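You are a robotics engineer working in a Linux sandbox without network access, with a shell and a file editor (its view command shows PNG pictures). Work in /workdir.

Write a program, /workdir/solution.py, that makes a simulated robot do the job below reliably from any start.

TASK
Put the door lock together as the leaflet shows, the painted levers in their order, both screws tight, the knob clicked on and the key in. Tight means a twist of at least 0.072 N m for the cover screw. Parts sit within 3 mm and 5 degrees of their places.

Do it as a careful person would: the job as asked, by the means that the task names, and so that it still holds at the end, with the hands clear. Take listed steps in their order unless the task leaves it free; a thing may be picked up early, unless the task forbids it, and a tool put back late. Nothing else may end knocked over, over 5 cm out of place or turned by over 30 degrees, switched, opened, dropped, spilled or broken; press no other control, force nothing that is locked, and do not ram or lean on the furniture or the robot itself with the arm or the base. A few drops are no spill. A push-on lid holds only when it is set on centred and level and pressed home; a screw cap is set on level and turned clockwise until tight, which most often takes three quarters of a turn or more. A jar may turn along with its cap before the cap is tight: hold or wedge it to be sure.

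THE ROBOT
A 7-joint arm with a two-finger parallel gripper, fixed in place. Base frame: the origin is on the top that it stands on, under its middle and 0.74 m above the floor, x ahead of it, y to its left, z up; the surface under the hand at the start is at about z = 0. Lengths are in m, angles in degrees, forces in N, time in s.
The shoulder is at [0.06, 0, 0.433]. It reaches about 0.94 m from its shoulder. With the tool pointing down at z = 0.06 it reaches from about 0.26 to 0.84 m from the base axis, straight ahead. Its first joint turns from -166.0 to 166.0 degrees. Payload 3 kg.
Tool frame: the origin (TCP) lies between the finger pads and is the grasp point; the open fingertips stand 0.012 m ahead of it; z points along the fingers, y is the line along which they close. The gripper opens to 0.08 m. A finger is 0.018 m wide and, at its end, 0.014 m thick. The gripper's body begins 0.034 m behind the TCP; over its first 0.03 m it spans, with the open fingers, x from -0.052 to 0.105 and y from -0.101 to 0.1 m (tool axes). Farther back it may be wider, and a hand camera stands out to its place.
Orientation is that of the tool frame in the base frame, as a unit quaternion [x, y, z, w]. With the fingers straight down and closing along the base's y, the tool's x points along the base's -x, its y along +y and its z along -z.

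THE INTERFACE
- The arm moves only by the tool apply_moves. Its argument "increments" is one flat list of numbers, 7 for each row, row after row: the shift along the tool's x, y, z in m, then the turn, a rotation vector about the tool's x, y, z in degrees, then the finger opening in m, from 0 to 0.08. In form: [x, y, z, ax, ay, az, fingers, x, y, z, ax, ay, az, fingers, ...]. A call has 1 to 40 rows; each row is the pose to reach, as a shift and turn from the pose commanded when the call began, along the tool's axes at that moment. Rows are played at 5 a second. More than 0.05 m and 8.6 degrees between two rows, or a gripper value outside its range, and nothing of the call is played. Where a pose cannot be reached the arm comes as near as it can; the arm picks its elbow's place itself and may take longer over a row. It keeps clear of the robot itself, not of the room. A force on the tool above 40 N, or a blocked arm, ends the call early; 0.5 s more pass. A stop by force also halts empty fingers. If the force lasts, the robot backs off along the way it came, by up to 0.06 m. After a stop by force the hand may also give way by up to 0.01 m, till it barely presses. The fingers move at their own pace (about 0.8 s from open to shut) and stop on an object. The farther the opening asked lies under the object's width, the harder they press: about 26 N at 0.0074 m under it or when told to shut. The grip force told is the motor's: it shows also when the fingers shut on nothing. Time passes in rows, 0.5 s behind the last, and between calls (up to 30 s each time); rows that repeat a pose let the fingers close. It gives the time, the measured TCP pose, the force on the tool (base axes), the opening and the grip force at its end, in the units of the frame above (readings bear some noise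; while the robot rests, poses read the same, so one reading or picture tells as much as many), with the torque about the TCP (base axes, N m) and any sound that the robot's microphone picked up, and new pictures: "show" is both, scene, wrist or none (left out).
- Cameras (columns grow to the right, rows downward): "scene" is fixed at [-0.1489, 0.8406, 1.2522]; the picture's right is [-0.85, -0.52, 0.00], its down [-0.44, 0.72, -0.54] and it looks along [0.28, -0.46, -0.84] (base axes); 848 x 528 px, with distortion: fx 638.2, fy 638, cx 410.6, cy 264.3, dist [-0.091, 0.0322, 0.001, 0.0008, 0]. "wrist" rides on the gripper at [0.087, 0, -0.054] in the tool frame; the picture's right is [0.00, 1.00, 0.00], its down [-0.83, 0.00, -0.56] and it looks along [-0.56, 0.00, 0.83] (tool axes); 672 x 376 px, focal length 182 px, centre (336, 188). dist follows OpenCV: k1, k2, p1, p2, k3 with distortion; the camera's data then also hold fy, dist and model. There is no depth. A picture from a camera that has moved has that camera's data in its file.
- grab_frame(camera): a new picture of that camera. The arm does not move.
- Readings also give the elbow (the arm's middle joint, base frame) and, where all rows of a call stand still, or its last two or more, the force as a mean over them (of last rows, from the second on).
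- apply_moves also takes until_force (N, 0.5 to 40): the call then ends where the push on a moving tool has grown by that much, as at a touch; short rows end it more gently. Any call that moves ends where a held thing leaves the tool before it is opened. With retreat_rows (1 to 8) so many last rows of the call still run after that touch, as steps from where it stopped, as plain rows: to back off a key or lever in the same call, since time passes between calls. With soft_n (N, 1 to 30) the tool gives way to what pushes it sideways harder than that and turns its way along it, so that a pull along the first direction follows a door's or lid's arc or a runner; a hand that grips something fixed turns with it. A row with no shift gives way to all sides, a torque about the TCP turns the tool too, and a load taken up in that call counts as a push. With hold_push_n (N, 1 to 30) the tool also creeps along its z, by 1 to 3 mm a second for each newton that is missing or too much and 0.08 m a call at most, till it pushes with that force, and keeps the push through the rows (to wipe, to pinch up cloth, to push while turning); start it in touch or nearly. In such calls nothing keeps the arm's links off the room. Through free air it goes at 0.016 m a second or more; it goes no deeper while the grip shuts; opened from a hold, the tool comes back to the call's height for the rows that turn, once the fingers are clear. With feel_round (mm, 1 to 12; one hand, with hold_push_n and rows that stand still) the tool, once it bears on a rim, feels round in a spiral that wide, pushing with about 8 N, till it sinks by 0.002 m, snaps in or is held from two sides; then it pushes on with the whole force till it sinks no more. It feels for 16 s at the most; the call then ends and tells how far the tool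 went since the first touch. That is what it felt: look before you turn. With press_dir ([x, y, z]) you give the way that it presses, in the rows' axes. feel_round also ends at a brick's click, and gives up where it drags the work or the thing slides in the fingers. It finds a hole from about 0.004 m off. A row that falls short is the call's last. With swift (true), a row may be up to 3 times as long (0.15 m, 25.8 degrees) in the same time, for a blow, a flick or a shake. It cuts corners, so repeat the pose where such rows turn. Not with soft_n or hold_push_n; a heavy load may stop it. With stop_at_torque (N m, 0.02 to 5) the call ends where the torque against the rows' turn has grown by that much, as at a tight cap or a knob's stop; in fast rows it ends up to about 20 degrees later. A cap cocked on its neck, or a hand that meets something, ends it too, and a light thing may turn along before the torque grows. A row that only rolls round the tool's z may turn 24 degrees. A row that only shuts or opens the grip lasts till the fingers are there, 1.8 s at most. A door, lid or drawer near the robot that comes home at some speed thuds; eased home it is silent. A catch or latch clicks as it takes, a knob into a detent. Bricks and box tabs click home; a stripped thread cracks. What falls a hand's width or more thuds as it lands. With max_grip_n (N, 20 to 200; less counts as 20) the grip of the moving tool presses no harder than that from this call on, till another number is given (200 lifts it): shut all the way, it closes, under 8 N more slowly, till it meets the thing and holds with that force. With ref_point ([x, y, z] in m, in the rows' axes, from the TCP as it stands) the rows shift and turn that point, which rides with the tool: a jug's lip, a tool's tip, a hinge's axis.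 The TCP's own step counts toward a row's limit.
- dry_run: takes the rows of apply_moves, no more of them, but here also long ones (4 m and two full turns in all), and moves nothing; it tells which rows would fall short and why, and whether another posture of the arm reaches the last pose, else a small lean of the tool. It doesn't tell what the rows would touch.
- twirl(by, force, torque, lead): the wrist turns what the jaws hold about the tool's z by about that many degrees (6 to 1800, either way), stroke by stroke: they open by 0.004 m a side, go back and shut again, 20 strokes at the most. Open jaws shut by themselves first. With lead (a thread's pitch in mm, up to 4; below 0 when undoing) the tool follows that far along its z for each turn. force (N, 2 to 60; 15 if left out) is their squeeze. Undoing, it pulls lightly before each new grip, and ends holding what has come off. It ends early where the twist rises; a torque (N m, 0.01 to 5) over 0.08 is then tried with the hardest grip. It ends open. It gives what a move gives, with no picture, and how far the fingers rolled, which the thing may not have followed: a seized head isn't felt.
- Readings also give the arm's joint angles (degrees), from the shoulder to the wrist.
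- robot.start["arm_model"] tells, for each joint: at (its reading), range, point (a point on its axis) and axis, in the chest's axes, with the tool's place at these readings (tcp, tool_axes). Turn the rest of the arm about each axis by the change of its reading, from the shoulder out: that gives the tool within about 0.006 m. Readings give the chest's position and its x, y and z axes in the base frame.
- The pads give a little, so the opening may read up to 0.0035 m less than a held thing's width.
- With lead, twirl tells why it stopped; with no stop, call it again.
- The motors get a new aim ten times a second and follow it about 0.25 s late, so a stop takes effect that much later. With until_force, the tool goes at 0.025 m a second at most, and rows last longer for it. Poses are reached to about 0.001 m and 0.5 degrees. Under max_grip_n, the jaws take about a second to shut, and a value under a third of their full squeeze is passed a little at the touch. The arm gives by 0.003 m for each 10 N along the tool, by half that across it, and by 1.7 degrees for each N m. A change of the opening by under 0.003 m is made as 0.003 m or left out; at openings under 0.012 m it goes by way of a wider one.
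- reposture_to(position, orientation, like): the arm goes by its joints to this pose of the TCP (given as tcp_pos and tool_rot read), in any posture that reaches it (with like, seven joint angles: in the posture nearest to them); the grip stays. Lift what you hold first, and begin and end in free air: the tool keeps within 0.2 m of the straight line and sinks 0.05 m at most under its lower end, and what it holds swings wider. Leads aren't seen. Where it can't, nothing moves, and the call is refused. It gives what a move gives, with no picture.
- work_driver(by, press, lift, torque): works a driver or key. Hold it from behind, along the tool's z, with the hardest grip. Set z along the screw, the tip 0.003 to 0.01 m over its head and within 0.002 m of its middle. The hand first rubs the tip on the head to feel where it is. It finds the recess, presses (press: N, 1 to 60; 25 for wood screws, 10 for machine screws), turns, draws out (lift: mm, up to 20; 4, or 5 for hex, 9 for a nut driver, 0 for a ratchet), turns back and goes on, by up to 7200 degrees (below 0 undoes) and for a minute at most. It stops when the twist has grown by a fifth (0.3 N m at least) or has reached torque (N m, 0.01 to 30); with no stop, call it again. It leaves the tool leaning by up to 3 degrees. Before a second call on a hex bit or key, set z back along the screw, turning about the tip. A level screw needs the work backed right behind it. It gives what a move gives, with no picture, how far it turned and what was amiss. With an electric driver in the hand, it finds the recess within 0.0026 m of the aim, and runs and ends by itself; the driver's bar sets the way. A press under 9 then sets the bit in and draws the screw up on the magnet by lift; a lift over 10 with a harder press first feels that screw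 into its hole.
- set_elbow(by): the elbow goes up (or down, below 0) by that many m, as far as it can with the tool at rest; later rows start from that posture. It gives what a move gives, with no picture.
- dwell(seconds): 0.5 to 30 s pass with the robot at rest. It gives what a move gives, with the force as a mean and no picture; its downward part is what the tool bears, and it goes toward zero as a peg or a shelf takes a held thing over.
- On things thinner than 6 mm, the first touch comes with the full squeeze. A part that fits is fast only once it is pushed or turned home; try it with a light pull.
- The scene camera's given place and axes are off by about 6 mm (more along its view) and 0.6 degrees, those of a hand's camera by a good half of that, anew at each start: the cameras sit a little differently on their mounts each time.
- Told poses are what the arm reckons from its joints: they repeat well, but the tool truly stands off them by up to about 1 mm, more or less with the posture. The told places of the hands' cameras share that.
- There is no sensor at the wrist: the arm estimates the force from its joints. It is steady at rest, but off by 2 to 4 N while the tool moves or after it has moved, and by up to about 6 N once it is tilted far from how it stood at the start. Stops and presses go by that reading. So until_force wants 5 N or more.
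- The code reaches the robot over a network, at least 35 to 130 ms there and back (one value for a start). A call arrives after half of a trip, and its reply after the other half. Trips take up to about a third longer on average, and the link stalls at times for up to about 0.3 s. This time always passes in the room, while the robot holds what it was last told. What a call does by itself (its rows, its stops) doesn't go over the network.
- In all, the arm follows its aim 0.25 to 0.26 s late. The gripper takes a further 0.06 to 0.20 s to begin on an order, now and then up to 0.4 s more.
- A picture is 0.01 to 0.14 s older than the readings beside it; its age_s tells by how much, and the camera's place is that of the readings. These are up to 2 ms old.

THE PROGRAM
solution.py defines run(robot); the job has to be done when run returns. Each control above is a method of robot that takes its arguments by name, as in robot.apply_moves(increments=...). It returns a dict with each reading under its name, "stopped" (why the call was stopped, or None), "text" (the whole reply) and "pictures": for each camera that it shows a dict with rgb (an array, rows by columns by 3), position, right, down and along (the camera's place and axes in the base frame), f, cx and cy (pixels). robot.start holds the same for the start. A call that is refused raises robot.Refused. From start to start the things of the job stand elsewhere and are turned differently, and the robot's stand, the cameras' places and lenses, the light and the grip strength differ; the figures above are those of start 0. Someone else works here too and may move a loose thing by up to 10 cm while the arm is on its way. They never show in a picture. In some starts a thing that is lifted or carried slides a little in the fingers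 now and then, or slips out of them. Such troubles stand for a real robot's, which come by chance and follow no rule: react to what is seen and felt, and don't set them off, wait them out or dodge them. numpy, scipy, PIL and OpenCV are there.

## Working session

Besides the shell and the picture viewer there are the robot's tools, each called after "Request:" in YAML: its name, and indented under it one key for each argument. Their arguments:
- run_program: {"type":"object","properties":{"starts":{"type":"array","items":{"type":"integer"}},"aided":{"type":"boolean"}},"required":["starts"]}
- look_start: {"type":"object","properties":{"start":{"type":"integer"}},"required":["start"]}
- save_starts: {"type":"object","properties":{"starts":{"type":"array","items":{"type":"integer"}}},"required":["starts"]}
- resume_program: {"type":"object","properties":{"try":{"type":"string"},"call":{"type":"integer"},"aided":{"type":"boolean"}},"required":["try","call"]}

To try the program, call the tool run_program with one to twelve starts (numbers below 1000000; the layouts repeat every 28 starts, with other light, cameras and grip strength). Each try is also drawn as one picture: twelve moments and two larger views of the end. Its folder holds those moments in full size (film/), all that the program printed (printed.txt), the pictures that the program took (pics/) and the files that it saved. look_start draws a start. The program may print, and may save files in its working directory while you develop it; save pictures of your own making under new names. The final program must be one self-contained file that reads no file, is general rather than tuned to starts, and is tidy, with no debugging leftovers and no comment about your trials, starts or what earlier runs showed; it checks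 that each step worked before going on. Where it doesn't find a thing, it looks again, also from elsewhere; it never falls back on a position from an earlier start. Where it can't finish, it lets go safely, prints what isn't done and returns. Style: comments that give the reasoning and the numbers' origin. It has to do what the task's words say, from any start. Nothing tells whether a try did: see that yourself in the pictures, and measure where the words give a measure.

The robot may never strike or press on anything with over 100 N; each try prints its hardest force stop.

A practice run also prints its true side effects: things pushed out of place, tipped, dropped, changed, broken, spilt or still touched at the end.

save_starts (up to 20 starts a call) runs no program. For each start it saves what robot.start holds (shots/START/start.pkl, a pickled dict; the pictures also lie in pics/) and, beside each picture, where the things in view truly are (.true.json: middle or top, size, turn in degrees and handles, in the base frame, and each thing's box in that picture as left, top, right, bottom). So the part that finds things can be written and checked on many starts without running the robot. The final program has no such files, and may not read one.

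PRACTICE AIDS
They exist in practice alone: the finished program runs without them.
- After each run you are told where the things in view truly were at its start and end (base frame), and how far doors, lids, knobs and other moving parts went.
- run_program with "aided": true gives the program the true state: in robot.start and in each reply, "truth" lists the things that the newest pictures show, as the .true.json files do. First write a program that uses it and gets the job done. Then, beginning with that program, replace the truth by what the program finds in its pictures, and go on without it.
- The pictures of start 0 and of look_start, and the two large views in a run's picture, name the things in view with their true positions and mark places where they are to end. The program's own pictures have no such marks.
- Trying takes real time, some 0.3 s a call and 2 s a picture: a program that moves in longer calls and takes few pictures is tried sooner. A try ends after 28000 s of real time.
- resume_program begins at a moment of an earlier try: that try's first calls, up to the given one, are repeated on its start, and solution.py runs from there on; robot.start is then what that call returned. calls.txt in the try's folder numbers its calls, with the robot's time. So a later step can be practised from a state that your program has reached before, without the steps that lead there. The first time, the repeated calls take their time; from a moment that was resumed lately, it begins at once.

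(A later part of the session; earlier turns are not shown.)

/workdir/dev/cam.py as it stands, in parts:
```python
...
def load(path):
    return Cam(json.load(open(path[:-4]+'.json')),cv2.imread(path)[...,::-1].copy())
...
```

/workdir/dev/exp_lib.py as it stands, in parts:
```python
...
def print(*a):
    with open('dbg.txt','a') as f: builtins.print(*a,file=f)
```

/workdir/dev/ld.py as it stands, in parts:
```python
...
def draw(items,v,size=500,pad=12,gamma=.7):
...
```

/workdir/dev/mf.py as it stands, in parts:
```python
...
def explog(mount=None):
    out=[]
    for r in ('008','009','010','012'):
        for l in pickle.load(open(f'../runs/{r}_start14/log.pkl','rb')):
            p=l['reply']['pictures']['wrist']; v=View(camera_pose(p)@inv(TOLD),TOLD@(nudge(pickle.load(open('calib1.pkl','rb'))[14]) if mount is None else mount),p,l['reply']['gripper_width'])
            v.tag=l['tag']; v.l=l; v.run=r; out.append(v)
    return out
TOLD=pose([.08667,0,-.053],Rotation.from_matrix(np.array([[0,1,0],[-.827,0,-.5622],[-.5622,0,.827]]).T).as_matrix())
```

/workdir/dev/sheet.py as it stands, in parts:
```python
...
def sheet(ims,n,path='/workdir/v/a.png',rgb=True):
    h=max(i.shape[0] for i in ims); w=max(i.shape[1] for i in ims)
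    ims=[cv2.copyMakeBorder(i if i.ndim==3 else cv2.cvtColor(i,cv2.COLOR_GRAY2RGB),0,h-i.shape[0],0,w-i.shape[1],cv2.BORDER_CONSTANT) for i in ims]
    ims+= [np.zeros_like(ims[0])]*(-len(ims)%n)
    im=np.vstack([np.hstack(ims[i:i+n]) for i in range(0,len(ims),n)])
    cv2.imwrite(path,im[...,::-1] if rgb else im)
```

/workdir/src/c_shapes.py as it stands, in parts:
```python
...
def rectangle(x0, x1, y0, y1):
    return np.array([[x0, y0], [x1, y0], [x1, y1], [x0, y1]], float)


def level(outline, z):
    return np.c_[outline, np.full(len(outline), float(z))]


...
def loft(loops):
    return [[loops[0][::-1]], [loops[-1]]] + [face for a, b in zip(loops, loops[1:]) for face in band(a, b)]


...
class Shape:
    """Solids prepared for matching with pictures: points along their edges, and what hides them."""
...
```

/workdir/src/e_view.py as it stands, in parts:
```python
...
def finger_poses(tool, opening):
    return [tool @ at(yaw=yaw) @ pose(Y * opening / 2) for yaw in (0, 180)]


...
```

```bash
cd /workdir; cat src/e_view.py src/f_arm.py src/g_search.py
```

```text
# ----------------------------------------------------------------------------
# Pictures, and fitting shapes to their edges
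# ----------------------------------------------------------------------------

def camera_pose(picture):
    axes = np.array([picture['right'], picture['down'], picture['along']]).T
    return pose(picture['position'], Rotation.from_matrix(axes).as_matrix())


def sample(image, pixels):
    """Image values between the pixels, at (rows x columns x 2) places."""
    return cv2.remap(image, pixels.astype(np.float32), None, cv2.INTER_LINEAR,
                     borderMode=cv2.BORDER_REPLICATE).astype(np.float32)


def finger_poses(tool, opening):
    return [tool @ at(yaw=yaw) @ pose(Y * opening / 2) for yaw in (0, 180)]


FINGER_HULLS = [grid([-9, 9], [0, 14.5], [-6, 12]) * MM,
                np.r_[grid([-9, 9], [5, 14.5], [-6]), grid([-10.5, 10.5], [5, 27], [-26, -36])] * MM]


class View:
    def __init__(self, tool, mount, picture, opening, margin=2):
        self.tool, self.T, self.rgb, self.opening = tool, tool @ mount, picture['rgb'], opening
        self.f, self.centre = picture['f'], np.array([picture['cx'], picture['cy']]) - 0.5
        self.smooth = cv2.GaussianBlur(self.rgb, (0, 0), 0.5)
        clear = np.zeros(self.rgb.shape[:2], np.uint8)
        clear[1:324, 1:-1] = 1
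        for finger in finger_poses(tool, opening):
            for hull in FINGER_HULLS:
                cv2.fillConvexPoly(clear, cv2.convexHull(self.project(carry(finger, hull)).round().astype(np.int32)), 0)
        self.clear = cv2.erode(clear, None, iterations=margin) > 0

    @property
    def eye(self):
        return self.T[:3, 3]

    def project(self, points):
        local = (points - self.eye) @ self.T[:3, :3]
        return local[..., :2] * (self.f / np.maximum(local[..., 2:], 1e-3)) + self.centre

    def shows(self, pixels):
        rows, columns = self.clear.shape
        u, v = np.moveaxis(np.clip(pixels + 0.5, 0, [columns - 1, rows - 1]).astype(int), -1, 0)
        return self.clear[v, u]

    def edge_points(self, shape, T, others=()):
        """Which of a shape's edge points this picture shows, past other things (shape, pose)."""
        shown = shape.visible(spot(inv(T), self.eye))
        shown = shown[self.shows(self.project(carry(T, shape.points[shown])))]
        for other, place in others:
            points = carry(T, shape.points[shown])
            behind = shadowed(self.eye, points, [block(place, other.low / MM, other.high / MM)])
            if behind.any():
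                behind[behind] = other.hides(spot(inv(place), self.eye), carry(inv(place), points[behind]))
                shown = shown[~behind]
        return shown

    def nearest_edges(self, pixels, normals, reach):
        """For each pixel, the way along its normal to the likeliest edge, and how plain that is (0 to 1)."""
        offsets = np.arange(-reach - 1.5, reach + 1.6, 0.5)
        line = pixels[:, None] + offsets[:, None] * normals[:, None]
        along = normals[:, None, ::-1] * [1, -1]
        colours = sum(sample(self.smooth, line + k * along) for k in (-1, 0, 1)) / 3
        slope = length(colours[:, 2:] - colours[:, :-2])
        contrast = slope / (length(colours[:, 1:-1]) + 60)
        peak = (slope[:, 1:-1] >= slope[:, :-2]) & (slope[:, 1:-1] > slope[:, 2:])
        plain = peak * np.clip((contrast[:, 1:-1] - 0.012) / 0.05, 0, None)
        best = (np.sqrt(plain) * np.exp(-(offsets[2:-2] / reach) ** 2)).argmax(1)
        n = np.arange(len(pixels))
        before, top, after = slope[n, best], slope[n, best + 1], slope[n, best + 2]
        fine = 0.25 * (after - before) / np.maximum(2 * top - before - after, 1e-3)
        return offsets[best + 2] + np.clip(fine, -0.25, 0.25), np.minimum(plain[n, best], 1)


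class Match:
    """A shape's edge points paired with the edges of one picture."""

    def __init__(self, view, shape, T, shown, reach):
        self.points = carry(T, shape.points[shown])
        pixels = view.project(self.points)
        steps = view.project(self.points + shape.steps[shown] @ T[:3, :3].T) - pixels
        normals = unit(steps)[:, ::-1] * [1, -1]
        self.errors, plain = view.nearest_edges(pixels, normals, reach)
        self.extent = np.minimum(length(steps), 3) / 2
        self.weights = self.extent * plain / (1 + (self.errors / (0.35 * reach)) ** 2) ** 2
        self.support = self.extent * plain * np.exp(-self.errors ** 2)
        self.slopes = np.stack([((view.project(self.points + 0.01 * MM * axis) - pixels) * normals).sum(1) * 100
                                for axis in np.eye(3)], 1)

    def jacobian(self, frame):
        """Pixels per mm and degree of a motion along and about the frame's axes."""
        arms = (self.points - frame[:3, 3]) / MM
        return np.c_[self.slopes @ frame[:3, :3], np.radians(np.cross(arms, self.slopes) @ frame[:3, :3])]


def fit(shape, T, views, spread, frame=None, others=(), reach=4.0):
    """Lay a shape's edges on those of the pictures; gives the pose and the share of edges found.

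    The spread (mm and degrees, along and about the frame's axes) tells how far off the first pose may be.
    """
    frame = pose(spot(T, shape.middle)) if frame is None else frame
    start, motion, stiffness, found = inv(frame) @ T, np.zeros(6), 2 / np.square(spread), 0.0
    for step, span in enumerate(np.geomspace(reach, 1.2, 9)):
        if step % 4 == 0:
            shown = [view.edge_points(shape, T, others) for view in views]
        matches = [Match(view, shape, T, points, span) for view, points in zip(views, shown) if len(points) > 3]
        H, g = np.diag(stiffness), -stiffness * motion
        for match in matches:
            J = match.jacobian(frame)
            H, g = H + J.T * match.weights @ J, g + J.T * match.weights @ match.errors
        motion += np.linalg.solve(H, g)
        T = frame @ nudge(motion) @ start
        found = sum(match.support.sum() for match in matches) / (sum(match.extent.sum() for match in matches) + 3)
    return T, found
# ----------------------------------------------------------------------------
# Moving the arm
# ----------------------------------------------------------------------------

class Arm:
    def __init__(self, robot):
        self.robot, self.rng = robot, np.random.default_rng(0)
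        self.note(robot.start)
        self.aim, self.opening = self.T, min(self.width, 0.08)
        self.told_mount = inv(self.T) @ camera_pose(robot.grab_frame(camera='wrist')['pictures']['wrist'])
        self.mount = self.told_mount

    def note(self, reply):
        self.reply, self.stopped = reply, reply.get('stopped')
        self.q, self.force = np.array(reply['joint angles']), np.array(reply['ft_force'])
        self.T = pose(reply['tcp_pos'], Rotation.from_quat(reply['tool_rot']).as_matrix())
        self.width = reply['gripper_width']

    def play(self, poses, opening=None, **options):
        """One row for each pose. Rows count from the pose last commanded, so that is kept track of."""
        self.opening = self.opening if opening is None else float(np.clip(opening, 0, 0.08))
        steps = inv(self.aim) @ np.array(poses)
        rows = np.c_[steps[:, :3, 3], turn_of(steps), np.full(len(steps), self.opening)]
        self.note(self.robot.apply_moves(increments=rows.ravel().tolist(), **options))
        miss = inv(poses[-1]) @ self.T
        yielded = self.stopped or 'hold_push_n' in options or 'soft_n' in options
        self.aim = self.T if yielded else poses[-1]

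    def line(self, goal, step=0.03, still=0, **options):
        way = inv(self.aim) @ goal
        count = int(max(length(way[:3, 3]) / step, length(turn_of(way)) / 7)) + 1
        poses = list(between(self.aim, goal, np.arange(1, count + 1) / count)) + [goal] * still
        for first in range(0, len(poses), 40):
            self.play(poses[first:first + 40], **options)
            if self.stopped:
                break

    def travel(self, route):
        for a, b in zip(route, route[1:]):
            count = int(np.abs(b - a).max() / 60) + 1
            for q in np.linspace(a, b, count + 1)[1:]:
                T = tool_pose(q)
                self.note(self.robot.reposture_to(position=T[:3, 3].tolist(), like=q.tolist(),
                                                  orientation=Rotation.from_matrix(T[:3, :3]).as_quat().tolist()))
                self.aim = self.T if self.stopped else T
                if self.stopped:
                    return

    def look(self):
        self.play([self.aim], show='wrist')
        picture = self.reply['pictures']['wrist']
        self.T = camera_pose(picture) @ inv(self.told_mount)
        return View(self.T, self.mount, picture, self.width)
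# ----------------------------------------------------------------------------
# Searching pictures for a thing whose pose is not known
# ----------------------------------------------------------------------------

COLOURS = ('grey', 'brass', 'red', 'blue', 'yellow', 'green', 'orange', 'wood')


def hues(rgb):
    """log(red / green) and log(green / blue): the same in light and shade."""
    logs = np.log(cv2.GaussianBlur(rgb.astype(np.float32), (0, 0), 0.7) + 10)
    return logs[..., :2] - logs[..., 1:]


def bench_hue(views):
    """The hue of the wooden bench. Colours are told against it, which takes out the camera's cast."""
    found = np.concatenate([hues(view.rgb)[view.clear][::20] for view in views])
    return np.median(found[np.abs(found.sum(1) - 0.6) < 0.3], 0)


class Evidence:
    """A picture's colour classes, and its sharp edges as far as no known thing accounts for them."""

    def __init__(self, view, wood):
        self.view = view
        a, b = np.moveaxis(hues(view.rgb) - wood, -1, 0)
        glare = (view.smooth[..., 0] > 240) & (view.smooth[..., 1] > 228)
        grey = (a + b < -0.22) & (a > -0.6) & (b > -0.62)
        classes = (grey, (b > 0.21) & (np.abs(a) < 0.35) | glare, (a > 0.33) & (b < 0.08), (a < -0.42) & (b < -0.58),
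                   (b > 0.35) & (a < 0.1) & (a > -0.35), (a < -0.55) & (b > -0.3), (a > 0.1) & (b > 0.13), ~grey)
        self.colours = np.packbits(np.stack(classes, -1), -1, 'little').ravel()

        # An edge's direction is kept as a complex number of twice its angle,
        # so that clutter, which runs every way, adds up to nothing.
        image = cv2.GaussianBlur(view.rgb.astype(np.float32), (0, 0), 0.6)
        slopes = cv2.Sobel(image, -1, 1, 0, scale=1 / 8) + 1j * cv2.Sobel(image, -1, 0, 1, scale=1 / 8)
        doubled = (slopes * slopes).sum(-1) + 1e-6
        strength, across = np.sqrt(np.abs(doubled)), np.sqrt(doubled / np.abs(doubled))
        pixels, step = np.stack(np.indices(strength.shape)[::-1], -1), np.stack([across.real, across.imag], -1)
        ridge = (strength >= sample(strength, pixels + step)) & (strength > sample(strength, pixels - step))
        plain = ridge * view.clear * np.clip((strength / (length(image) + 60) - 0.018) / 0.03, 0, 1)
        self.pixels = np.flatnonzero(plain)
        self.edges = (plain * across * across).ravel()[self.pixels].astype(np.complex64)
        self.owners = {}

    def explain(self, name, T, others):
        """Put the edges along a thing's own down to that thing."""
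        thing, drawn = THINGS[name], np.zeros(self.view.clear.shape, np.uint8)
        if self.view.shows(self.view.project(carry(T, thing.points[::7]))).any():
            shown = self.view.edge_points(thing, T, others)
            ends = thing.points[shown, None] + thing.steps[shown, None] * np.array([[-0.5], [0.5]])
            cv2.polylines(drawn, self.view.project(carry(T, ends)).round().astype(np.int32), False, 1, 2)
        self.owners[name] = drawn.ravel()[self.pixels] > 0

    def open_edges(self, blur):
        free = ~np.any([np.zeros(len(self.pixels), bool), *self.owners.values()], 0)
        image = np.zeros(self.view.clear.shape + (2,), np.float32)
        image.view(np.complex64).ravel()[self.pixels[free]] = self.edges[free] * (2.5 * blur)
        return cv2.GaussianBlur(image, (0, 0), blur).view(np.complex64).ravel()

    def index(self, x, y, z):
        """Pixel numbers for camera coordinates, and whether the picture shows them."""
        (rows, columns), scale = self.view.clear.shape, self.view.f / np.maximum(z, 1e-3)
        u = np.clip(x * scale + columns / 2, 0, columns - 1).astype(np.int32)
        pixels = np.clip(y * scale + rows / 2, 0, rows - 1).astype(np.int32) * columns + u
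        return pixels, self.view.clear.ravel()[pixels]

    def has(self, colour, pixels):
        return (self.colours[pixels] >> COLOURS.index(colour)) & 1


class Search:
    """Poses are drawn at random through pixels of the thing's colour; the best are then varied and sifted."""

    def __init__(self, thing, evidence, blocks, rng):
        self.thing, self.evidence, self.blocks, self.rng = thing, evidence, blocks, rng

    def view_weights(self, points):
        """How much each picture counts for a point: the five nearest that show it."""
        weights = np.zeros((len(self.evidence), len(points)), np.float32)
        for weight, picture in zip(weights, self.evidence):
            view = picture.view
            shown = np.flatnonzero(view.shows(view.project(points)))
            weight[shown] = ~shadowed(view.eye, points[shown], self.blocks) / length(points[shown] - view.eye)
        weights[weights < np.sort(weights, 0)[-5:][0]] = 0
        return weights / (weights.sum(0) + 1)

    def sight_lines(self, area):
        """Rays through pixels of the right colour next to open edges."""
        lines = []
        height = (self.thing.rests[0] @ self.thing.swatches.mean(0))[2]
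        for picture in self.evidence:
            view = picture.view
            pixels = np.flatnonzero(np.abs(picture.open_edges(2)) > 0.12)
            pixels = self.rng.permutation(pixels[picture.has(self.thing.colour, pixels) > 0])[:len(pixels) // 3 + 300]
            v, u = np.divmod(pixels, view.clear.shape[1])
            rays = np.c_[(np.c_[u, v] - view.centre) / view.f, np.ones(len(u))] @ view.T[:3, :3].T
            rays = rays[unit(rays)[:, 2] < -0.25]
            rays /= -rays[:, 2:]
            ends = view.eye + rays * (view.eye[2] - height)
            inside = gap(ends[:, None], 0, [area]) < 0
            rays, ends = rays[inside], ends[inside]
            rays = rays[~shadowed(view.eye, ends - rays * 0.05, self.blocks)]
            lines.append(np.c_[np.tile(view.eye, (len(rays), 1)), rays])
        return np.concatenate(lines)

    def guesses(self, lines, count):
        """Poses that put a point of the thing on a sight line: flat on the bench, or raised and free to tilt."""
        thing, rng = self.thing, self.rng
        lines, rest = lines[rng.integers(len(lines), size=count)], rng.integers(len(thing.rests), size=count)
        free = thing.loose & (rng.random(count) < 0.6)
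        R = rot(2, rng.uniform(0, 360, count)) @ thing.rests[rest]
        anchors = np.einsum('nij,nj->ni', R, thing.swatches[rng.integers(len(thing.swatches), size=count)])
        height = anchors[:, 2] - thing.foot(pose(R=thing.rests))[rest] + free * rng.triangular(0, 12, 62, count) * MM
        points = lines[:, :3] + lines[:, 3:] * (lines[:, 2] - height)[:, None]
        return pose(points - anchors, R), points, free

    def scores(self, poses, weights, samples, swatches, blur):
        """Agreement in edges (up to about 1) plus agreement in colour (up to 0.5)."""
        thing, chosen = self.thing, self.thing.samples[:samples]
        points, steps, left, right = (a[chosen].T.astype(np.float32)
                                      for a in (thing.points, unit(thing.steps), thing.left, thing.right))
        inner, total = thing.swatches[:swatches].T.astype(np.float32), np.zeros(len(poses))
        for weight, picture in zip(weights, self.evidence):
            seen = np.flatnonzero(weight)
            edges = picture.open_edges(blur) if len(seen) else None
            for some in (seen[first:first + 1000] for first in range(0, len(seen), 1000)):
                local = (inv(picture.view.T) @ poses[some]).astype(np.float32)
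                R, shift = local[:, :3, :3].transpose(1, 0, 2), local[:, :3, 3:].transpose(1, 0, 2)
                eyes = -(R * shift).sum(0)
                a, b = eyes @ left > (points * left).sum(0), eyes @ right > (points * right).sum(0)
                (x, y, z), (dx, dy, dz) = R @ points + shift, R @ steps
                pixels, shown = picture.index(x, y, z)
                due = (a != b) | a & thing.sharp[chosen]
                du, dv, edge = dx * z - x * dz, dy * z - y * dz, edges[pixels]
                agree = (edge.real * (dv * dv - du * du) - 2 * edge.imag * du * dv) / (du * du + dv * dv + 1e-9)
                shown &= due
                score = (np.clip(agree, -0.3, 1) * shown).sum(1) / (0.6 * shown.sum(1) + 0.4 * due.sum(1) + 2)
                pixels, shown = picture.index(*(R @ inner + shift))
                score += 0.5 * (picture.has(thing.colour, pixels) * shown).sum(1) / (0.6 * shown.sum(1) + 0.4 * swatches)
                total[some] += weight[some] * score
        return total

    def varied(self, poses, free, size):
        """The poses, each moved by about so many mm; now and then turned half round, as parts look alike that way."""
        thing, count = self.thing, len(poses)
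        half = (thing.high - thing.low) / 2 / MM
        motion = self.rng.normal(size=(count, 6)) * size * self.rng.uniform(0.2, 1, (count, 1))
        motion[:, 3:] = np.degrees(motion[:, 3:] / np.sqrt(half @ half - half * half + 25))
        motion *= self.rng.random((count, 6)) < 0.7
        spin = np.degrees(motion[:, 2] * MM / thing.radius) * ~free + 180 * (self.rng.random(count) < 0.08)
        motion[~free, 2:] = 0
        poses = pose(spot(poses, thing.middle) + motion[:, :3] * MM,
                     rot(2, spin) @ poses[:, :3, :3] @ turn(motion[:, 3:])) @ pose(-thing.middle)
        poses[:, 2, 3] -= np.minimum(thing.foot(poses), 0)
        return poses

    def distinct(self, poses, scores, count):
        """The best poses, leaving out those that nearly repeat a better one."""
        order = np.argsort(-scores)[:count * 8]
        marks = carry(poses[order], self.thing.points[self.thing.samples[:6]])
        kept, open_ = [], np.ones(len(order), bool)
        while open_.any() and len(kept) < count:
            kept.append(open_.argmax())
            open_ &= length(marks - marks[kept[-1]]).mean(1) > 2 * MM + 0.08 * self.thing.radius
        return order[kept]

    def run(self, area, count=30000):
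        """Likely poses within an area, with their scores, the best first."""
        lines = self.sight_lines(area)
        if not len(lines):
            return []
        poses, points, free = self.guesses(lines, count)
        weights = self.view_weights(points)
        agreed = sum(weight * picture.has(self.thing.colour, picture.index(*carry(inv(picture.view.T), points).T)[0])
                     for weight, picture in zip(weights, self.evidence))
        kept = np.argsort(-agreed)[:max(min((agreed > 0.5).sum(), count // 2), 300)]
        poses, weights, free = poses[kept], weights[:, kept], free[kept]
        size = 2 + 0.15 * self.thing.radius / MM
        blur = float(np.clip(size / 5, 1.2, 3.5))
        scores = self.scores(poses, weights, 48, 16, blur)
        for step, keep in enumerate((250, 180, 120, 80, 55, 40, 28, 20, 14, 10, 8, 8)):
            kept, brood = self.distinct(poses, scores, keep), 8 + 2 * step
            poses, weights, free = poses[kept], weights[:, kept], free[kept]
            if step in (3, 7):
                weights = self.view_weights(carry(poses, self.thing.swatches[:6]).reshape(-1, 3))
                weights = weights.reshape(len(weights), -1, 6).sum(-1)
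                weights[weights < np.sort(weights, 0)[-5:][0]] = 0
                weights /= np.maximum(weights.sum(0), 3)
            family = np.repeat(np.arange(len(poses)), brood)
            young = self.varied(poses[family], free[family], max(size * 0.76 ** step, 0.8))
            young[::brood] = poses
            scores = self.scores(young, weights[:, family], 70 + 20 * step, 24 + 2 * step, max(blur * 0.88 ** step, 1))
            best = scores.reshape(-1, brood).argmax(1) + np.arange(len(poses)) * brood
            poses, scores = young[best], scores[best] - 0.02 * free
        return [(poses[i], scores[i]) for i in self.distinct(poses, scores, 6)]
```

```bash
cd /workdir; cat dev/exp_lib.py dev/exp1.py dev/ld.py dev/mf.py dev/mk.sh dev/lv.py dev/sheet.py dev/t.py; ls runs/013_start3; python3 -c "
import json;d=json.load(open('shots/3/'+[f for f in __import__('os').listdir('shots/3') if 'true' in f][0]));print(d)" 2>&1 | head -c 1500; ls shots/3 shots/3/pics
```

```text
import pickle, os, sys
np.set_printoptions(precision=2, suppress=True, linewidth=170)
TN={'follower':'follower','deadbolt':'deadbolt','snib':'snib','spring':'latch spring','latch bolt':'latch bolt','cover':'lock cover','screw':'cover screw','keep':'bolt keep','key':'door key','spindle':'square spindle','rose':'knob rose','knob':'oval door knob'}
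TOFF={'follower':at(0,-5),'key':at(0,.5)}
for c,b in (('red',13.3),('blue',15.5),('yellow',17),('green',14),('orange',16)):
    TN[c+' lever']=c+'-painted lock lever'; TOFF[c+' lever']=at(-41.3,(b-11.5)/2)
def six(T): return np.r_[T[:3,3]*1000,turn_of(T)]
def grip(x,y,tip,yaw,pitch=0): return at(x,y,tip+12,yaw)@pose(R=FINGERS_DOWN@rot(1,pitch))
def up(T,mm): return at(z=mm)@T
class Exp:
    def __init__(s,robot,case,cal,blocks,state=None):
        s.a=Arm(robot); s.robot=robot; s.case=case; s.a.mount=s.a.told_mount@nudge(np.array(cal)); s.blocks=blocks; s.log=[]; s.truth={}; s.placed=[]
        s.eat(robot.start); s.eat(robot.grab_frame(camera='scene'))
    def eat(s,r):
        for t in r.get('truth',[]): s.truth[t['name']]=t
    def tpose(s,n):
        t=s.truth[TN[n]]; return pose([*t['centre'][:2],t['foot_top_z'][0]],rot(2,t.get('yaw',0)))@TOFF.get(n,np.eye(4))
    def look(s,tag):
        v=s.a.look(); s.eat(s.a.reply); s.log.append(dict(tag=tag,reply=s.a.reply,aim=s.a.aim,tool=v.tool,told=s.a.told_mount)); return v
    def say(s,tag):
        a=s.a; print('   ',tag,'err',np.r_[(a.T-a.aim)[:3,3]*1000,turn_of(a.T@inv(a.aim))],'F',a.force,'w %.1f'%(a.width*1000),a.reply['grip_force'],(a.stopped or '')[:45],a.reply.get('sound',''))
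    def go(s,G):
        a=s.a; Q=postures(G); hand=hand_spheres(a.opening); Q=Q[clearance(Q,hand,s.blocks)>0.005]
        c=np.abs(Q-a.q).sum(1)*.3+np.abs(Q[:,2])-np.minimum(slack(Q),25)*10
        a.travel(plan_route(a.q,Q[c.argmin()],hand,s.blocks,0.03,a.rng))
        if a.stopped: s.say('travel')
    def ok(s,G):
        Q=postures(G)
        if len(Q): Q=Q[clearance(Q,hand_spheres(.04),s.blocks[1:])>0.01]
        return (np.minimum(slack(Q),25)-np.abs(Q[:,2])*.2).max() if len(Q) else -99
    def pick(s,n,g,width,seat,T=None,force=40):
        a=s.a; S=SHAPES[n]; T=s.tpose(n) if T is None else T
        g=max((g,g@at(yaw=180)),key=lambda g:min(s.ok(T@g),s.ok(s.case@seat@g)))
        print(n,'grip yaw',yaw_of(g).round())
        a.play([a.aim],0.08); s.go(up(T@g,70)); v=[s.look(n+' far')]
        if n!='screw': T=s.tpose(n)
        for dx in (-70,-40,-15):
            G=up(T@g,50)@at(dx); h=hand_spheres(.08)
            if gap(carry(G,h[:,:3]),h[:,3],s.blocks[1:]+STAND)>.01: a.line(G); v.append(s.look(n+' top')); break
        a.line(up(T@g,35)); v.append(s.look(n+' near'))
        t=s.truth.get(TN[n],{})
        if t.get('tilt',0)>1:
            c=pose(t['centre']); T1,f=max((fit(S,c@pose(R=turn(rot(2,d)@X*t['tilt'])@T[:3,:3])@pose(-S.middle),v,[5,5,5,8,8,8],reach=8) for d in range(0,360,45)),key=lambda r:r[1])
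        else: T1,f=fit(S,T,v,[3,3,.7,.5,.5,3],reach=5)
        print('    fit',six(inv(T)@T1),round(f,2)); T=T1
        a.line(T@g@at(z=-25),still=3,opening=(width+12)*MM); a.line(T@g,step=.004,until_force=8); s.say('down')
        a.play([a.aim]*7,0,max_grip_n=force); v=s.look(n+' shut'); s.say('shut')
        T,f=fit(S,T,[v],[2,2,.1,.3,.3,3]); s.H=inv(v.tool)@T; s.f0=f; print('    held',six(s.H@g),round(f,2))
        a.line(up(a.aim,30),step=.01); a.line(up(a.aim,60)); s.g=g
    def align(s,n,seat,h,rounds=1):
        a=s.a; S=SHAPES[n]
        s.go(up(s.case@seat@inv(s.H),h+50)); v=s.look(n+' above'); s.H=inv(v.tool)@s.held(S,v)[0]
        for k in range(rounds):
            G=s.case@seat@inv(s.H); G=(a.aim@inv(a.T) if k else np.eye(4))@G
            a.line(up(G,h+5)); a.line(up(G,h),step=.002); v=s.look(n+' hover')
            C,f=fit(SHAPES['case'],s.case,[v],[1,1,1,.05,.05,.5],others=s.placed+[(S,v.tool@s.H)],reach=3)
            T,f2=s.held(S,v); s.H=inv(v.tool)@T
            print('    case',six(inv(s.case)@C),round(f,2),'held',six(s.H@s.g),round(f2,2),'off',six(inv(C@seat)@T)); s.case=pose(C[:3,3],rot(2,yaw_of(C)))
            s.log[-1].update(case=C,part=T)
    def held(s,S,v):
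        T,f=fit(S,v.tool@s.H,[v],[1,1,.3,1,1,2],frame=v.tool,reach=3)
        if f<s.f0*.75:
            T,f=max((fit(S,v.tool@at(0,0,z)@s.H,[v],[1,1,5,2,8,2],frame=v.tool,reach=5) for z in (0,3,6,9,12)),key=lambda r:r[1]); print('    SLID?')
        return T,f
    def where(s,seat): print('    at',six(inv(s.case@seat)@s.a.T@s.H))
    def lower(s,seat,h,extra=4):
        a=s.a; a.line(up(s.case@seat@inv(s.H),h+1)); a.line(up(a.aim,-h-extra),step=.0015,until_force=6); s.say('in'); s.where(seat)
    def release(s,n,seat,width):
        a=s.a; T=a.T@s.H; s.look(n+' in'); a.play([a.aim]*3,(width+4)*MM); s.say('open'); a.line(up(a.aim,30),step=.008); a.line(up(a.aim,15),opening=.08,still=3); v=[s.look(n+' done')]
        a.line(up(a.aim,10)@at(-70)); v.append(s.look(n+' done2'))
        T,f=fit(SHAPES[n],T,v,[1,1,1,2,2,3],others=s.placed+[(SHAPES['case'],s.case)],reach=3)
        print('    END fit',six(inv(s.case@seat)@T),round(f,2))
        if TN[n] in s.truth: print('    END truth',six(inv(s.case@seat)@s.tpose(n)),s.truth[TN[n]]['foot_top_z'],s.truth[TN[n]].get('tilt'))
        s.placed.append((SHAPES[n],T)); a.line(up(a.aim,30))
    def put(s,n,g,width,seat,h,**k):
        s.pick(n,g,width,seat,**k); s.align(n,seat,h); s.lower(seat,h); s.release(n,seat,width)
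    def save(s): pickle.dump(s.log,open('log.pkl','wb'))
def start14(robot):
    sys.path.insert(0,'/workdir/dev'); from cam import Cam
    sc=Cam(pickle.load(open('/workdir/shots/14/start.pkl','rb'))['pictures']['scene'])
    a,b=sc.hit([(452,162),(557,259)]); d=a-b; L=pose((a+b)/2,rot(2,np.degrees(np.arctan2(d[1],d[0]))-90))
    blocks=[block(np.eye(4),(-2000,-2000,-100),(2000,2000,55)),block(L,(240,-2000,0),(400,2000,2000)),block(L@pose(R=rot(1,34)),(-5,-220,-10),(100,220,320)),block(pose(sc.hit((608,325)),L[:3,:3]),(-50,-110,0),(50,110,235))]
    return Exp(robot,at(519.19,-72.21,0,-45.13)@at(-3,-.45),pickle.load(open('/workdir/dev/calib1.pkl','rb'))[14],blocks)
import builtins
def print(*a):
    with open('dbg.txt','a') as f: builtins.print(*a,file=f)
def run(robot):
    a=Arm(robot); log=[]
    a.line(at(z=max(0,340-a.aim[2,3]*1000))@a.aim)
    az=np.arange(-75,76,25); az=az[::-1] if a.aim[1,3]>0 else az
    for k,z in enumerate(az):
        G=at(yaw=z)@at(380 if k%2 else 470,0,340)@pose(R=FINGERS_DOWN@rot(1,20 if k%2 else 10))
        Q=postures(G); a.travel([a.q,Q[(np.abs(Q[:,2])+np.abs(Q[:,0]-z)).argmin()]]); a.look(); log.append(a.reply)
    pickle.dump(log,open('log.pkl','wb'))
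import glob,pickle,sys,time
sys.path.insert(0,'/workdir/dev')
from sheet import sheet
for f in sorted(glob.glob('/workdir/src/[a-z]_*.py')): exec(compile(open(f).read(),f,'exec'))
np.set_printoptions(precision=2, suppress=True, linewidth=170)
def six(T): return np.r_[T[:3,3]*1000,turn_of(T)]
def draw(items,v,size=500,pad=12,gamma=.7):
    uvs=[v.project(carry(T,S.points[v.edge_points(S,T,[o for o in items if o[1] is not T])])) for S,T in items]; uv=np.concatenate(uvs)
    if not len(uv): return np.zeros((10,10,3),np.uint8)
    lo=np.maximum(uv.min(0)-pad,0).astype(int); hi=(uv.max(0)+pad).astype(int)
    im=v.rgb[lo[1]:hi[1],lo[0]:hi[0]]; sc=size/max(im.shape[:2])
    im=cv2.resize(((im/im.max())**gamma*255).astype(np.uint8),None,fx=sc,fy=sc,interpolation=cv2.INTER_CUBIC)
    for p in (uv-lo+.5)*sc-.5: cv2.circle(im,tuple((p*16).astype(int)),8,(255,0,255),-1,cv2.LINE_AA,4)
    return im
import re,copy
from ld import *
def reframe(v,F):
    v=copy.copy(v); v.T=inv(F)@v.T; v.others=[(S,inv(F)@T) for S,T in getattr(v,'others',[])]; return v
def modelfit(src,sets,spacing=1.0,reaches=(4,3,3,2,2,1.5,1.5,1.2),pose_sd=(5,5,.2,.01,.01,5),view_sd=.35,cal_sd=(1e-4,)*6,par_sd=2):
    pat=r'~([a-z]\w*=)?(-?[\d.]+)'; toks=re.findall(pat,src); k=iter(range(999)); names={}
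    def sub(m):
        i=next(k)
        if m.group(1): names[m.group(1)[:-1]]=i
        return f'p[{i}]'
    code=re.sub(pat,sub,src); p=np.array([float(t[1]) for t in toks]); p0=p.copy(); n=len(p)
    make=lambda p:eval(code,{**globals(),'p':p,**{a:p[i] for a,i in names.items()}})
    class Q(Shape):
        def holds(s,x): return np.zeros(len(x),bool)
    e0=Q(make(p),999).edges[:,:2]; dE=np.array([(Q(make(p+.01*d),999).edges[:,:2]-e0)/.01 for d in np.eye(n)]).reshape((n,)+e0.shape)
    sets=[[[copy.copy(v) for v in V],T] for V,T in sets]; nv=sum(len(s[0]) for s in sets); m=n+6*len(sets); mc=m+3*nv; N=mc+6
    prior=1/np.r_[np.full(n,par_sd),np.tile(pose_sd,len(sets)),np.full(3*nv,view_sd),cal_sd]**2; tot=np.zeros(N)
    for reach in reaches:
        S=Shape(make(p),spacing); H=np.diag(prior); g=-prior*tot; j=0; R=[]
        for si,(V,T) in enumerate(sets):
            for v in V:
                i=v.edge_points(S,T,getattr(v,'others',[]))
                if len(i)>3:
                    M=Match(v,S,T,i,reach); R.append((M.support.sum(),M.extent.sum())); sh=S.share[i][:,None]
                    J=np.c_[((dE[:,S.edge[i],0]*(1-sh)+dE[:,S.edge[i],1]*sh)*(M.slopes@T[:3,:3])).sum(-1).T,M.jacobian(T),-M.slopes,-M.jacobian(v.T)]
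                    ix=np.r_[:n,n+6*si:n+6*si+6,m+3*j:m+3*j+3,mc:N]; H[np.ix_(ix,ix)]+=J.T*M.weights@J; g[ix]+=J.T*M.weights@M.errors
                j+=1
        x=np.linalg.solve(H,g); tot+=x; p=p+x[:n]; j=0
        for si,s in enumerate(sets):
            s[1]=s[1]@nudge(x[n+6*si:n+6*si+6])
            for v in s[0]: v.T=pose(x[m+3*j:m+3*j+3]*MM)@v.T@nudge(x[mc:]); j+=1
    sd=np.sqrt(np.diag(np.linalg.inv(H)))[:n]*.5; k=iter(range(999))
    def out(mm):
        i=next(k); return (mm.group(1) or '')+'%.1f'%p[i]+('?' if sd[i]>.3 else '')
    print(re.sub(pat,out,src)); R=np.sum(R,0)
    print('  found %.2f'%(R[0]/R[1]),'view off',tot[m:mc].reshape(-1,3).std(0),'pose',tot[n:m].reshape(-1,6).mean(0),'cal',tot[mc:]); modelfit.cal=tot[mc:]
    return Shape(make(p),spacing),sets
def explog(mount=None):
    out=[]
    for r in ('008','009','010','012'):
        for l in pickle.load(open(f'../runs/{r}_start14/log.pkl','rb')):
            p=l['reply']['pictures']['wrist']; v=View(camera_pose(p)@inv(TOLD),TOLD@(nudge(pickle.load(open('calib1.pkl','rb'))[14]) if mount is None else mount),p,l['reply']['gripper_width'])
            v.tag=l['tag']; v.l=l; v.run=r; out.append(v)
    return out
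TOLD=pose([.08667,0,-.053],Rotation.from_matrix(np.array([[0,1,0],[-.827,0,-.5622],[-.5622,0,.827]]).T).as_matrix())
#!/bin/sh
# usage: mk.sh extra files...
cd /workdir; for f in src/[a-f]_*.py "$@"; do cat $f; echo; echo; done > solution.py; python3 -c "import time;t=time.time();import solution;print(time.time()-t)"
import sys,pickle,cv2,numpy as np
sys.path.insert(0,'/workdir/dev')
from sheet import sheet
L=pickle.load(open(f'/workdir/runs/{sys.argv[1]}/log.pkl','rb')); o=[]
for tag in sys.argv[2:]:
    l=[l for l in L if l['tag']==tag][-1]; im=l['reply']['pictures']['wrist']['rgb'][60:330,166:506]
    im=cv2.resize(((im/255)**.75*255).astype(np.uint8),None,fx=1.5,fy=1.5,interpolation=cv2.INTER_CUBIC); cv2.putText(im,tag,(5,15),0,.5,(255,0,0)); o.append(im)
sheet(o,3)
import cv2,numpy as np
def sheet(ims,n,path='/workdir/v/a.png',rgb=True):
    h=max(i.shape[0] for i in ims); w=max(i.shape[1] for i in ims)
    ims=[cv2.copyMakeBorder(i if i.ndim==3 else cv2.cvtColor(i,cv2.COLOR_GRAY2RGB),0,h-i.shape[0],0,w-i.shape[1],cv2.BORDER_CONSTANT) for i in ims]
    ims+= [np.zeros_like(ims[0])]*(-len(ims)%n)
    im=np.vstack([np.hstack(ims[i:i+n]) for i in range(0,len(ims),n)])
    cv2.imwrite(path,im[...,::-1] if rgb else im)
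from ld import *
from mf import TOLD
o=[]
for s in (3,5,18,20):
    L=pickle.load(open(f'../runs/013_start{s}/log.pkl','rb'))
    V=[View(camera_pose(l['pictures']['wrist'])@inv(TOLD),TOLD,l['pictures']['wrist'],.08,8) for l in L]
    t=time.time(); w=bench_hue(V); Ev=[Evidence(v,w) for v in V]; print('ev',time.time()-t); rng=np.random.default_rng(0); blocks=list(STAND); items=[]
    for n in list(THINGS)[:7]:
        t=time.time(); R=Search(THINGS[n],Ev,blocks,rng).run(block(np.eye(4),(-300,-1100,-100),(1100,1100,400)))
        T=R[0][0]; print(s,n,'%.1fs'%(time.time()-t),T[:3,3]*1000,yaw_of(T).round(),np.array([r[1] for r in R]))
        blocks+=THINGS[n].blocks(T)
        for e in Ev: e.explain(n,T,items)
        items.append((THINGS[n],T))
    o.append(draw(items,V[{3:3,5:1,18:1,20:3}[s]],760))
sheet(o,2)
calls.txt
film
film.png
log.pkl
pics
printed.txt
solution.py
Traceback (most recent call last):
  File "<string>", line 2, in <module>
    import json;d=json.load(open('shots/3/'+[f for f in __import__('os').listdir('shots/3') if 'true' in f][0]));print(d)
                                            ~~~~~~~~~~~~~~~~~~~~~~~~~~~~~~~~~~~~~~~~~~~~~~~~~~~~~~~~~~~~~~~^^^
IndexError: list index out of range
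shots/3:
pics
start.pkl

shots/3/pics:
000_scene.json
000_scene.png
000_scene.true.json
000_wrist.json
000_wrist.png
000_wrist.true.json
```

View /workdir/start0/pics/000_scene.png

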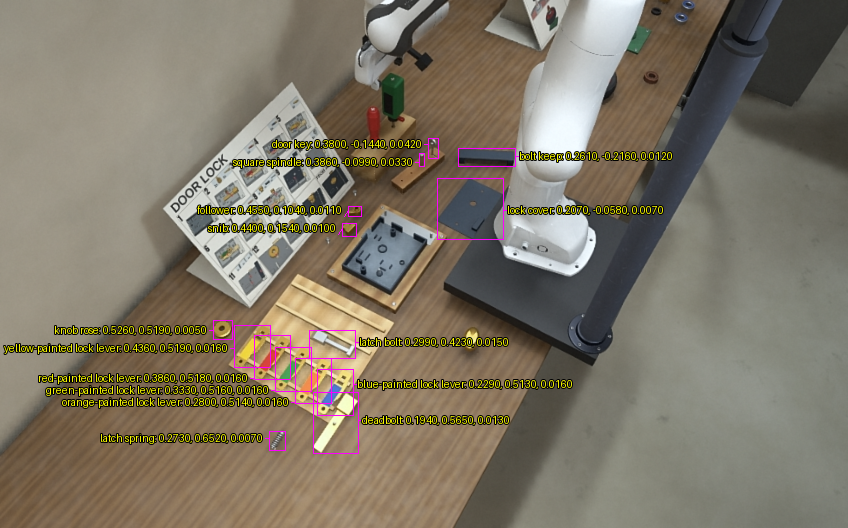

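```bash
cd /workdir; cat > /tmp/a.py <<'E'
import json,numpy as np
for s in range(28):
    T={}
    for c in ('scene','wrist'):
        d=json.load(open(f'shots/{s}/pics/000_{c}.true.json'))
        d=d if isinstance(d,list) else d.get('things',d)
        for t in d: T[t['name']+str(t['centre'])]=t
    o=[]
    for t in T.values():
        x,y,z=t['centre']; f=[]
        dp=np.hypot(max(x-.16,0),max(abs(y)-.2,0))
        if t.get('tilt',0)>4: f.append('t%d'%t['tilt'])
        if dp<.075: f.append('P(%d,%d,y%d)'%(x*1000,y*1000,t.get('yaw',0)))
        if np.hypot(x,y)>.78: f.append('r%.2f'%np.hypot(x,y))
        if f: o.append(t['name'].replace('-painted lock lever','').replace('oval door ','').replace('lock ','').replace('latch spring','spring').replace('knob rose','rose')+':'+','.join(f))
    print(s,len(T),'; '.join(o))
E
python3 /tmp/a.py
```

```text
0 16 deadbolt:t15; cover:P(207,-58,y-92)
1 16 deadbolt:t11
2 16 deadbolt:t18; latch bolt:t11; cover:P(235,-104,y-95)
3 16 cover:P(145,-250,y-106); rose:t10
4 16 deadbolt:t16; yellow:r0.79; latch bolt:t95; cover:P(196,27,y-88); rose:r0.84
5 16 deadbolt:t11; blue:t15; latch bolt:t16; cover:P(46,-264,y-149)
6 16 deadbolt:t16; red:r0.83; yellow:r0.86; green:r0.80; orange:r0.78
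7 16 blue:P(8,255,y-47); rose:P(222,36,y-27)
8 16 deadbolt:t18; red:t8; blue:P(202,70,y-97); bolt keep:r0.84; spring:P(73,-176,y74)
9 16 deadbolt:t25; blue:P(185,125,y-92); latch bolt:t17; spring:t153; cover screw:t47
10 16 deadbolt:t16; latch bolt:t10; snib:P(106,244,y178)
11 16 spring:P(183,202,y-121); rose:t13
12 16 latch bolt:t8; follower:P(61,246,y-134)
13 16 cover:P(178,-250,y-68)
14 16 deadbolt:t13; blue:P(182,151,y-48); orange:P(220,185,y-48); bolt keep:r0.87; door key:r0.79; rose:t15; knob:P(157,-186,y-49)
15 16 latch bolt:t15; cover:P(208,-162,y-120); rose:P(27,264,y-19)
16 16 cover:P(218,-65,y-103)
17 16 deadbolt:t12; latch bolt:t15; bolt keep:P(210,-251,y-65)
18 16 deadbolt:t24; blue:P(22,231,y-7); green:t23; bolt keep:r0.82; door key:r0.80
19 16 
20 16 deadbolt:t25; red:t24; yellow:t20; latch bolt:t20; cover:P(207,-175,y-87); rose:P(162,163,y179)
21 16 deadbolt:t6; cover:P(145,-155,y-141); spring:P(209,107,y-162)
22 16 
23 16 deadbolt:t10; blue:P(198,218,y-105); spring:P(163,-186,y-161); rose:P(204,-95,y167)
24 16 deadbolt:t12; blue:P(196,116,y-94); bolt keep:r0.82
25 16 red:r0.79; yellow:r0.82; latch bolt:t6
26 16 
27 16 deadbolt:t10; orange:t10; cover:P(233,-82,y-83); rose:r0.78
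```

```bash
cd /workdir/dev; python3 -c "
import cv2
from sheet import sheet
sheet([cv2.resize(cv2.imread(f'../shots/{s}/pics/000_scene.png'),None,fx=.62,fy=.62,interpolation=cv2.INTER_AREA) for s in (4,7,8,9,12,18,21,22,26)],3,rgb=False)"
```

```text
(no output)
```

View /workdir/v/a.png

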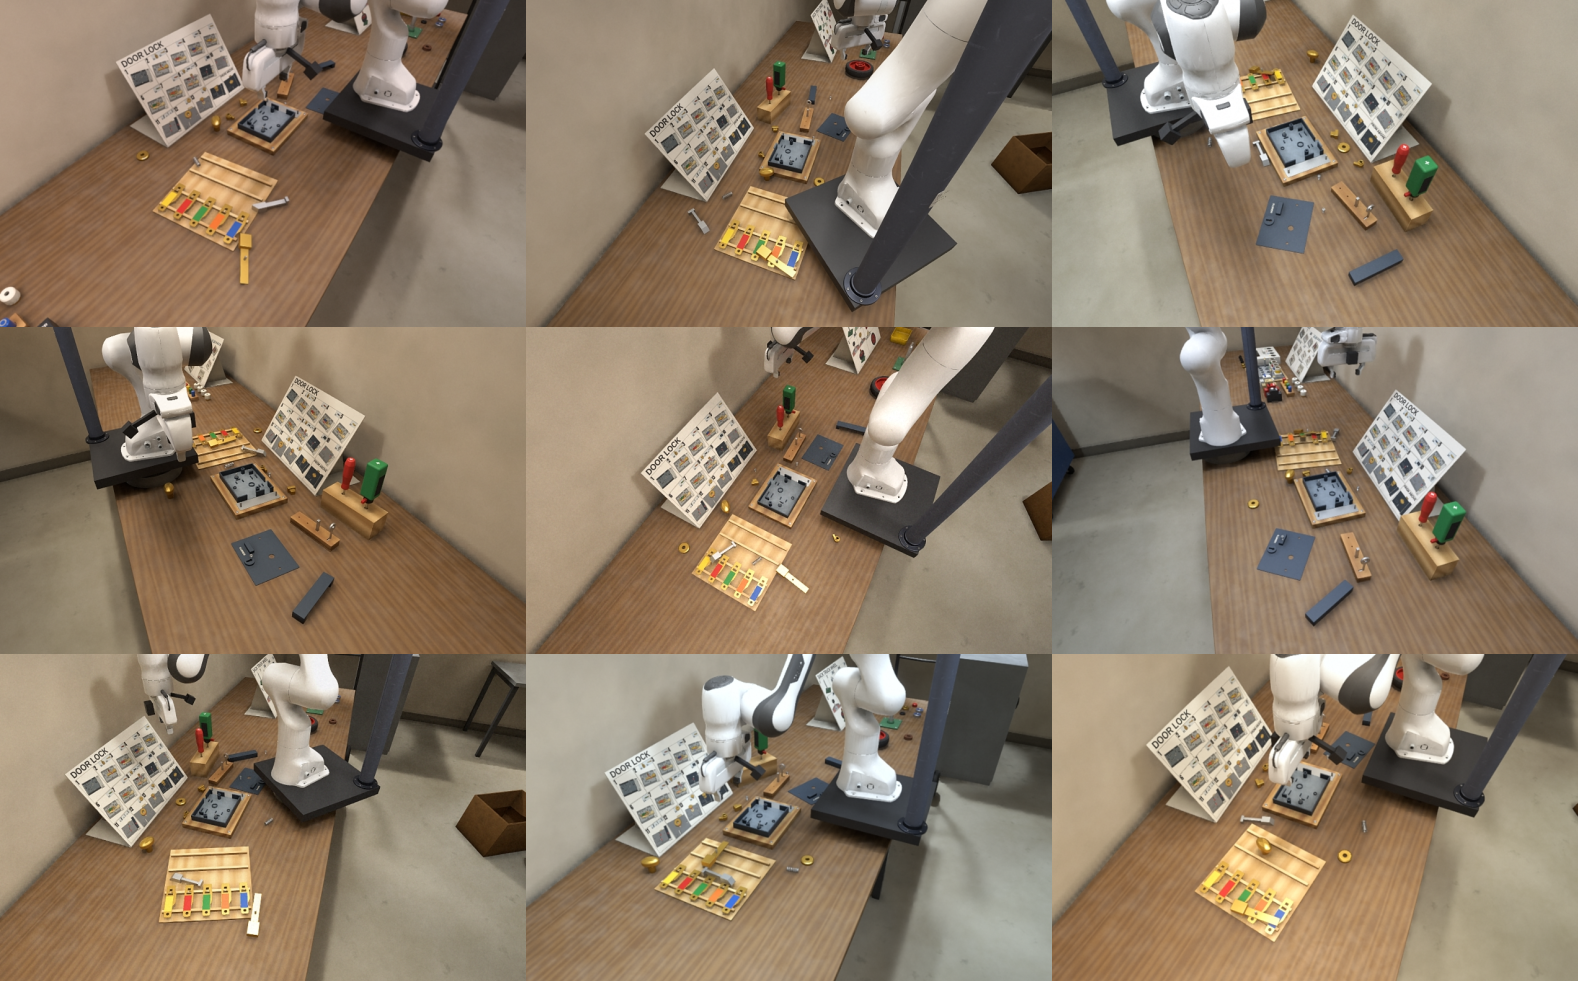

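```bash
cd /workdir/dev; cat > t.py <<'E'
from ld import *
from mf import TOLD,explog
PAD=Shape([loft([level(rectangle(-8.8,8.8,1.1,8.6),-5.2), level(rectangle(-8.8,8.8,1.1,9.6),9.8)])],1)
o=[]
m=pickle.load(open('mount14.pkl','rb')); print(m)
V=explog(m); V=[next(v for v in V if v.tag==t) for t in ('snib far','snib hover','key above')]
for v in V:
    v.clear[:]=True
    o.append(draw([(PAD,T) for T in finger_poses(v.tool,v.opening)],v,520,30))
sheet(o,3)
E
python3 t.py
```

```text
[[ 1. -0. -0.  0.]
 [ 0.  1.  0. -0.]
 [ 0. -0.  1. -0.]
 [ 0.  0.  0.  1.]]
```

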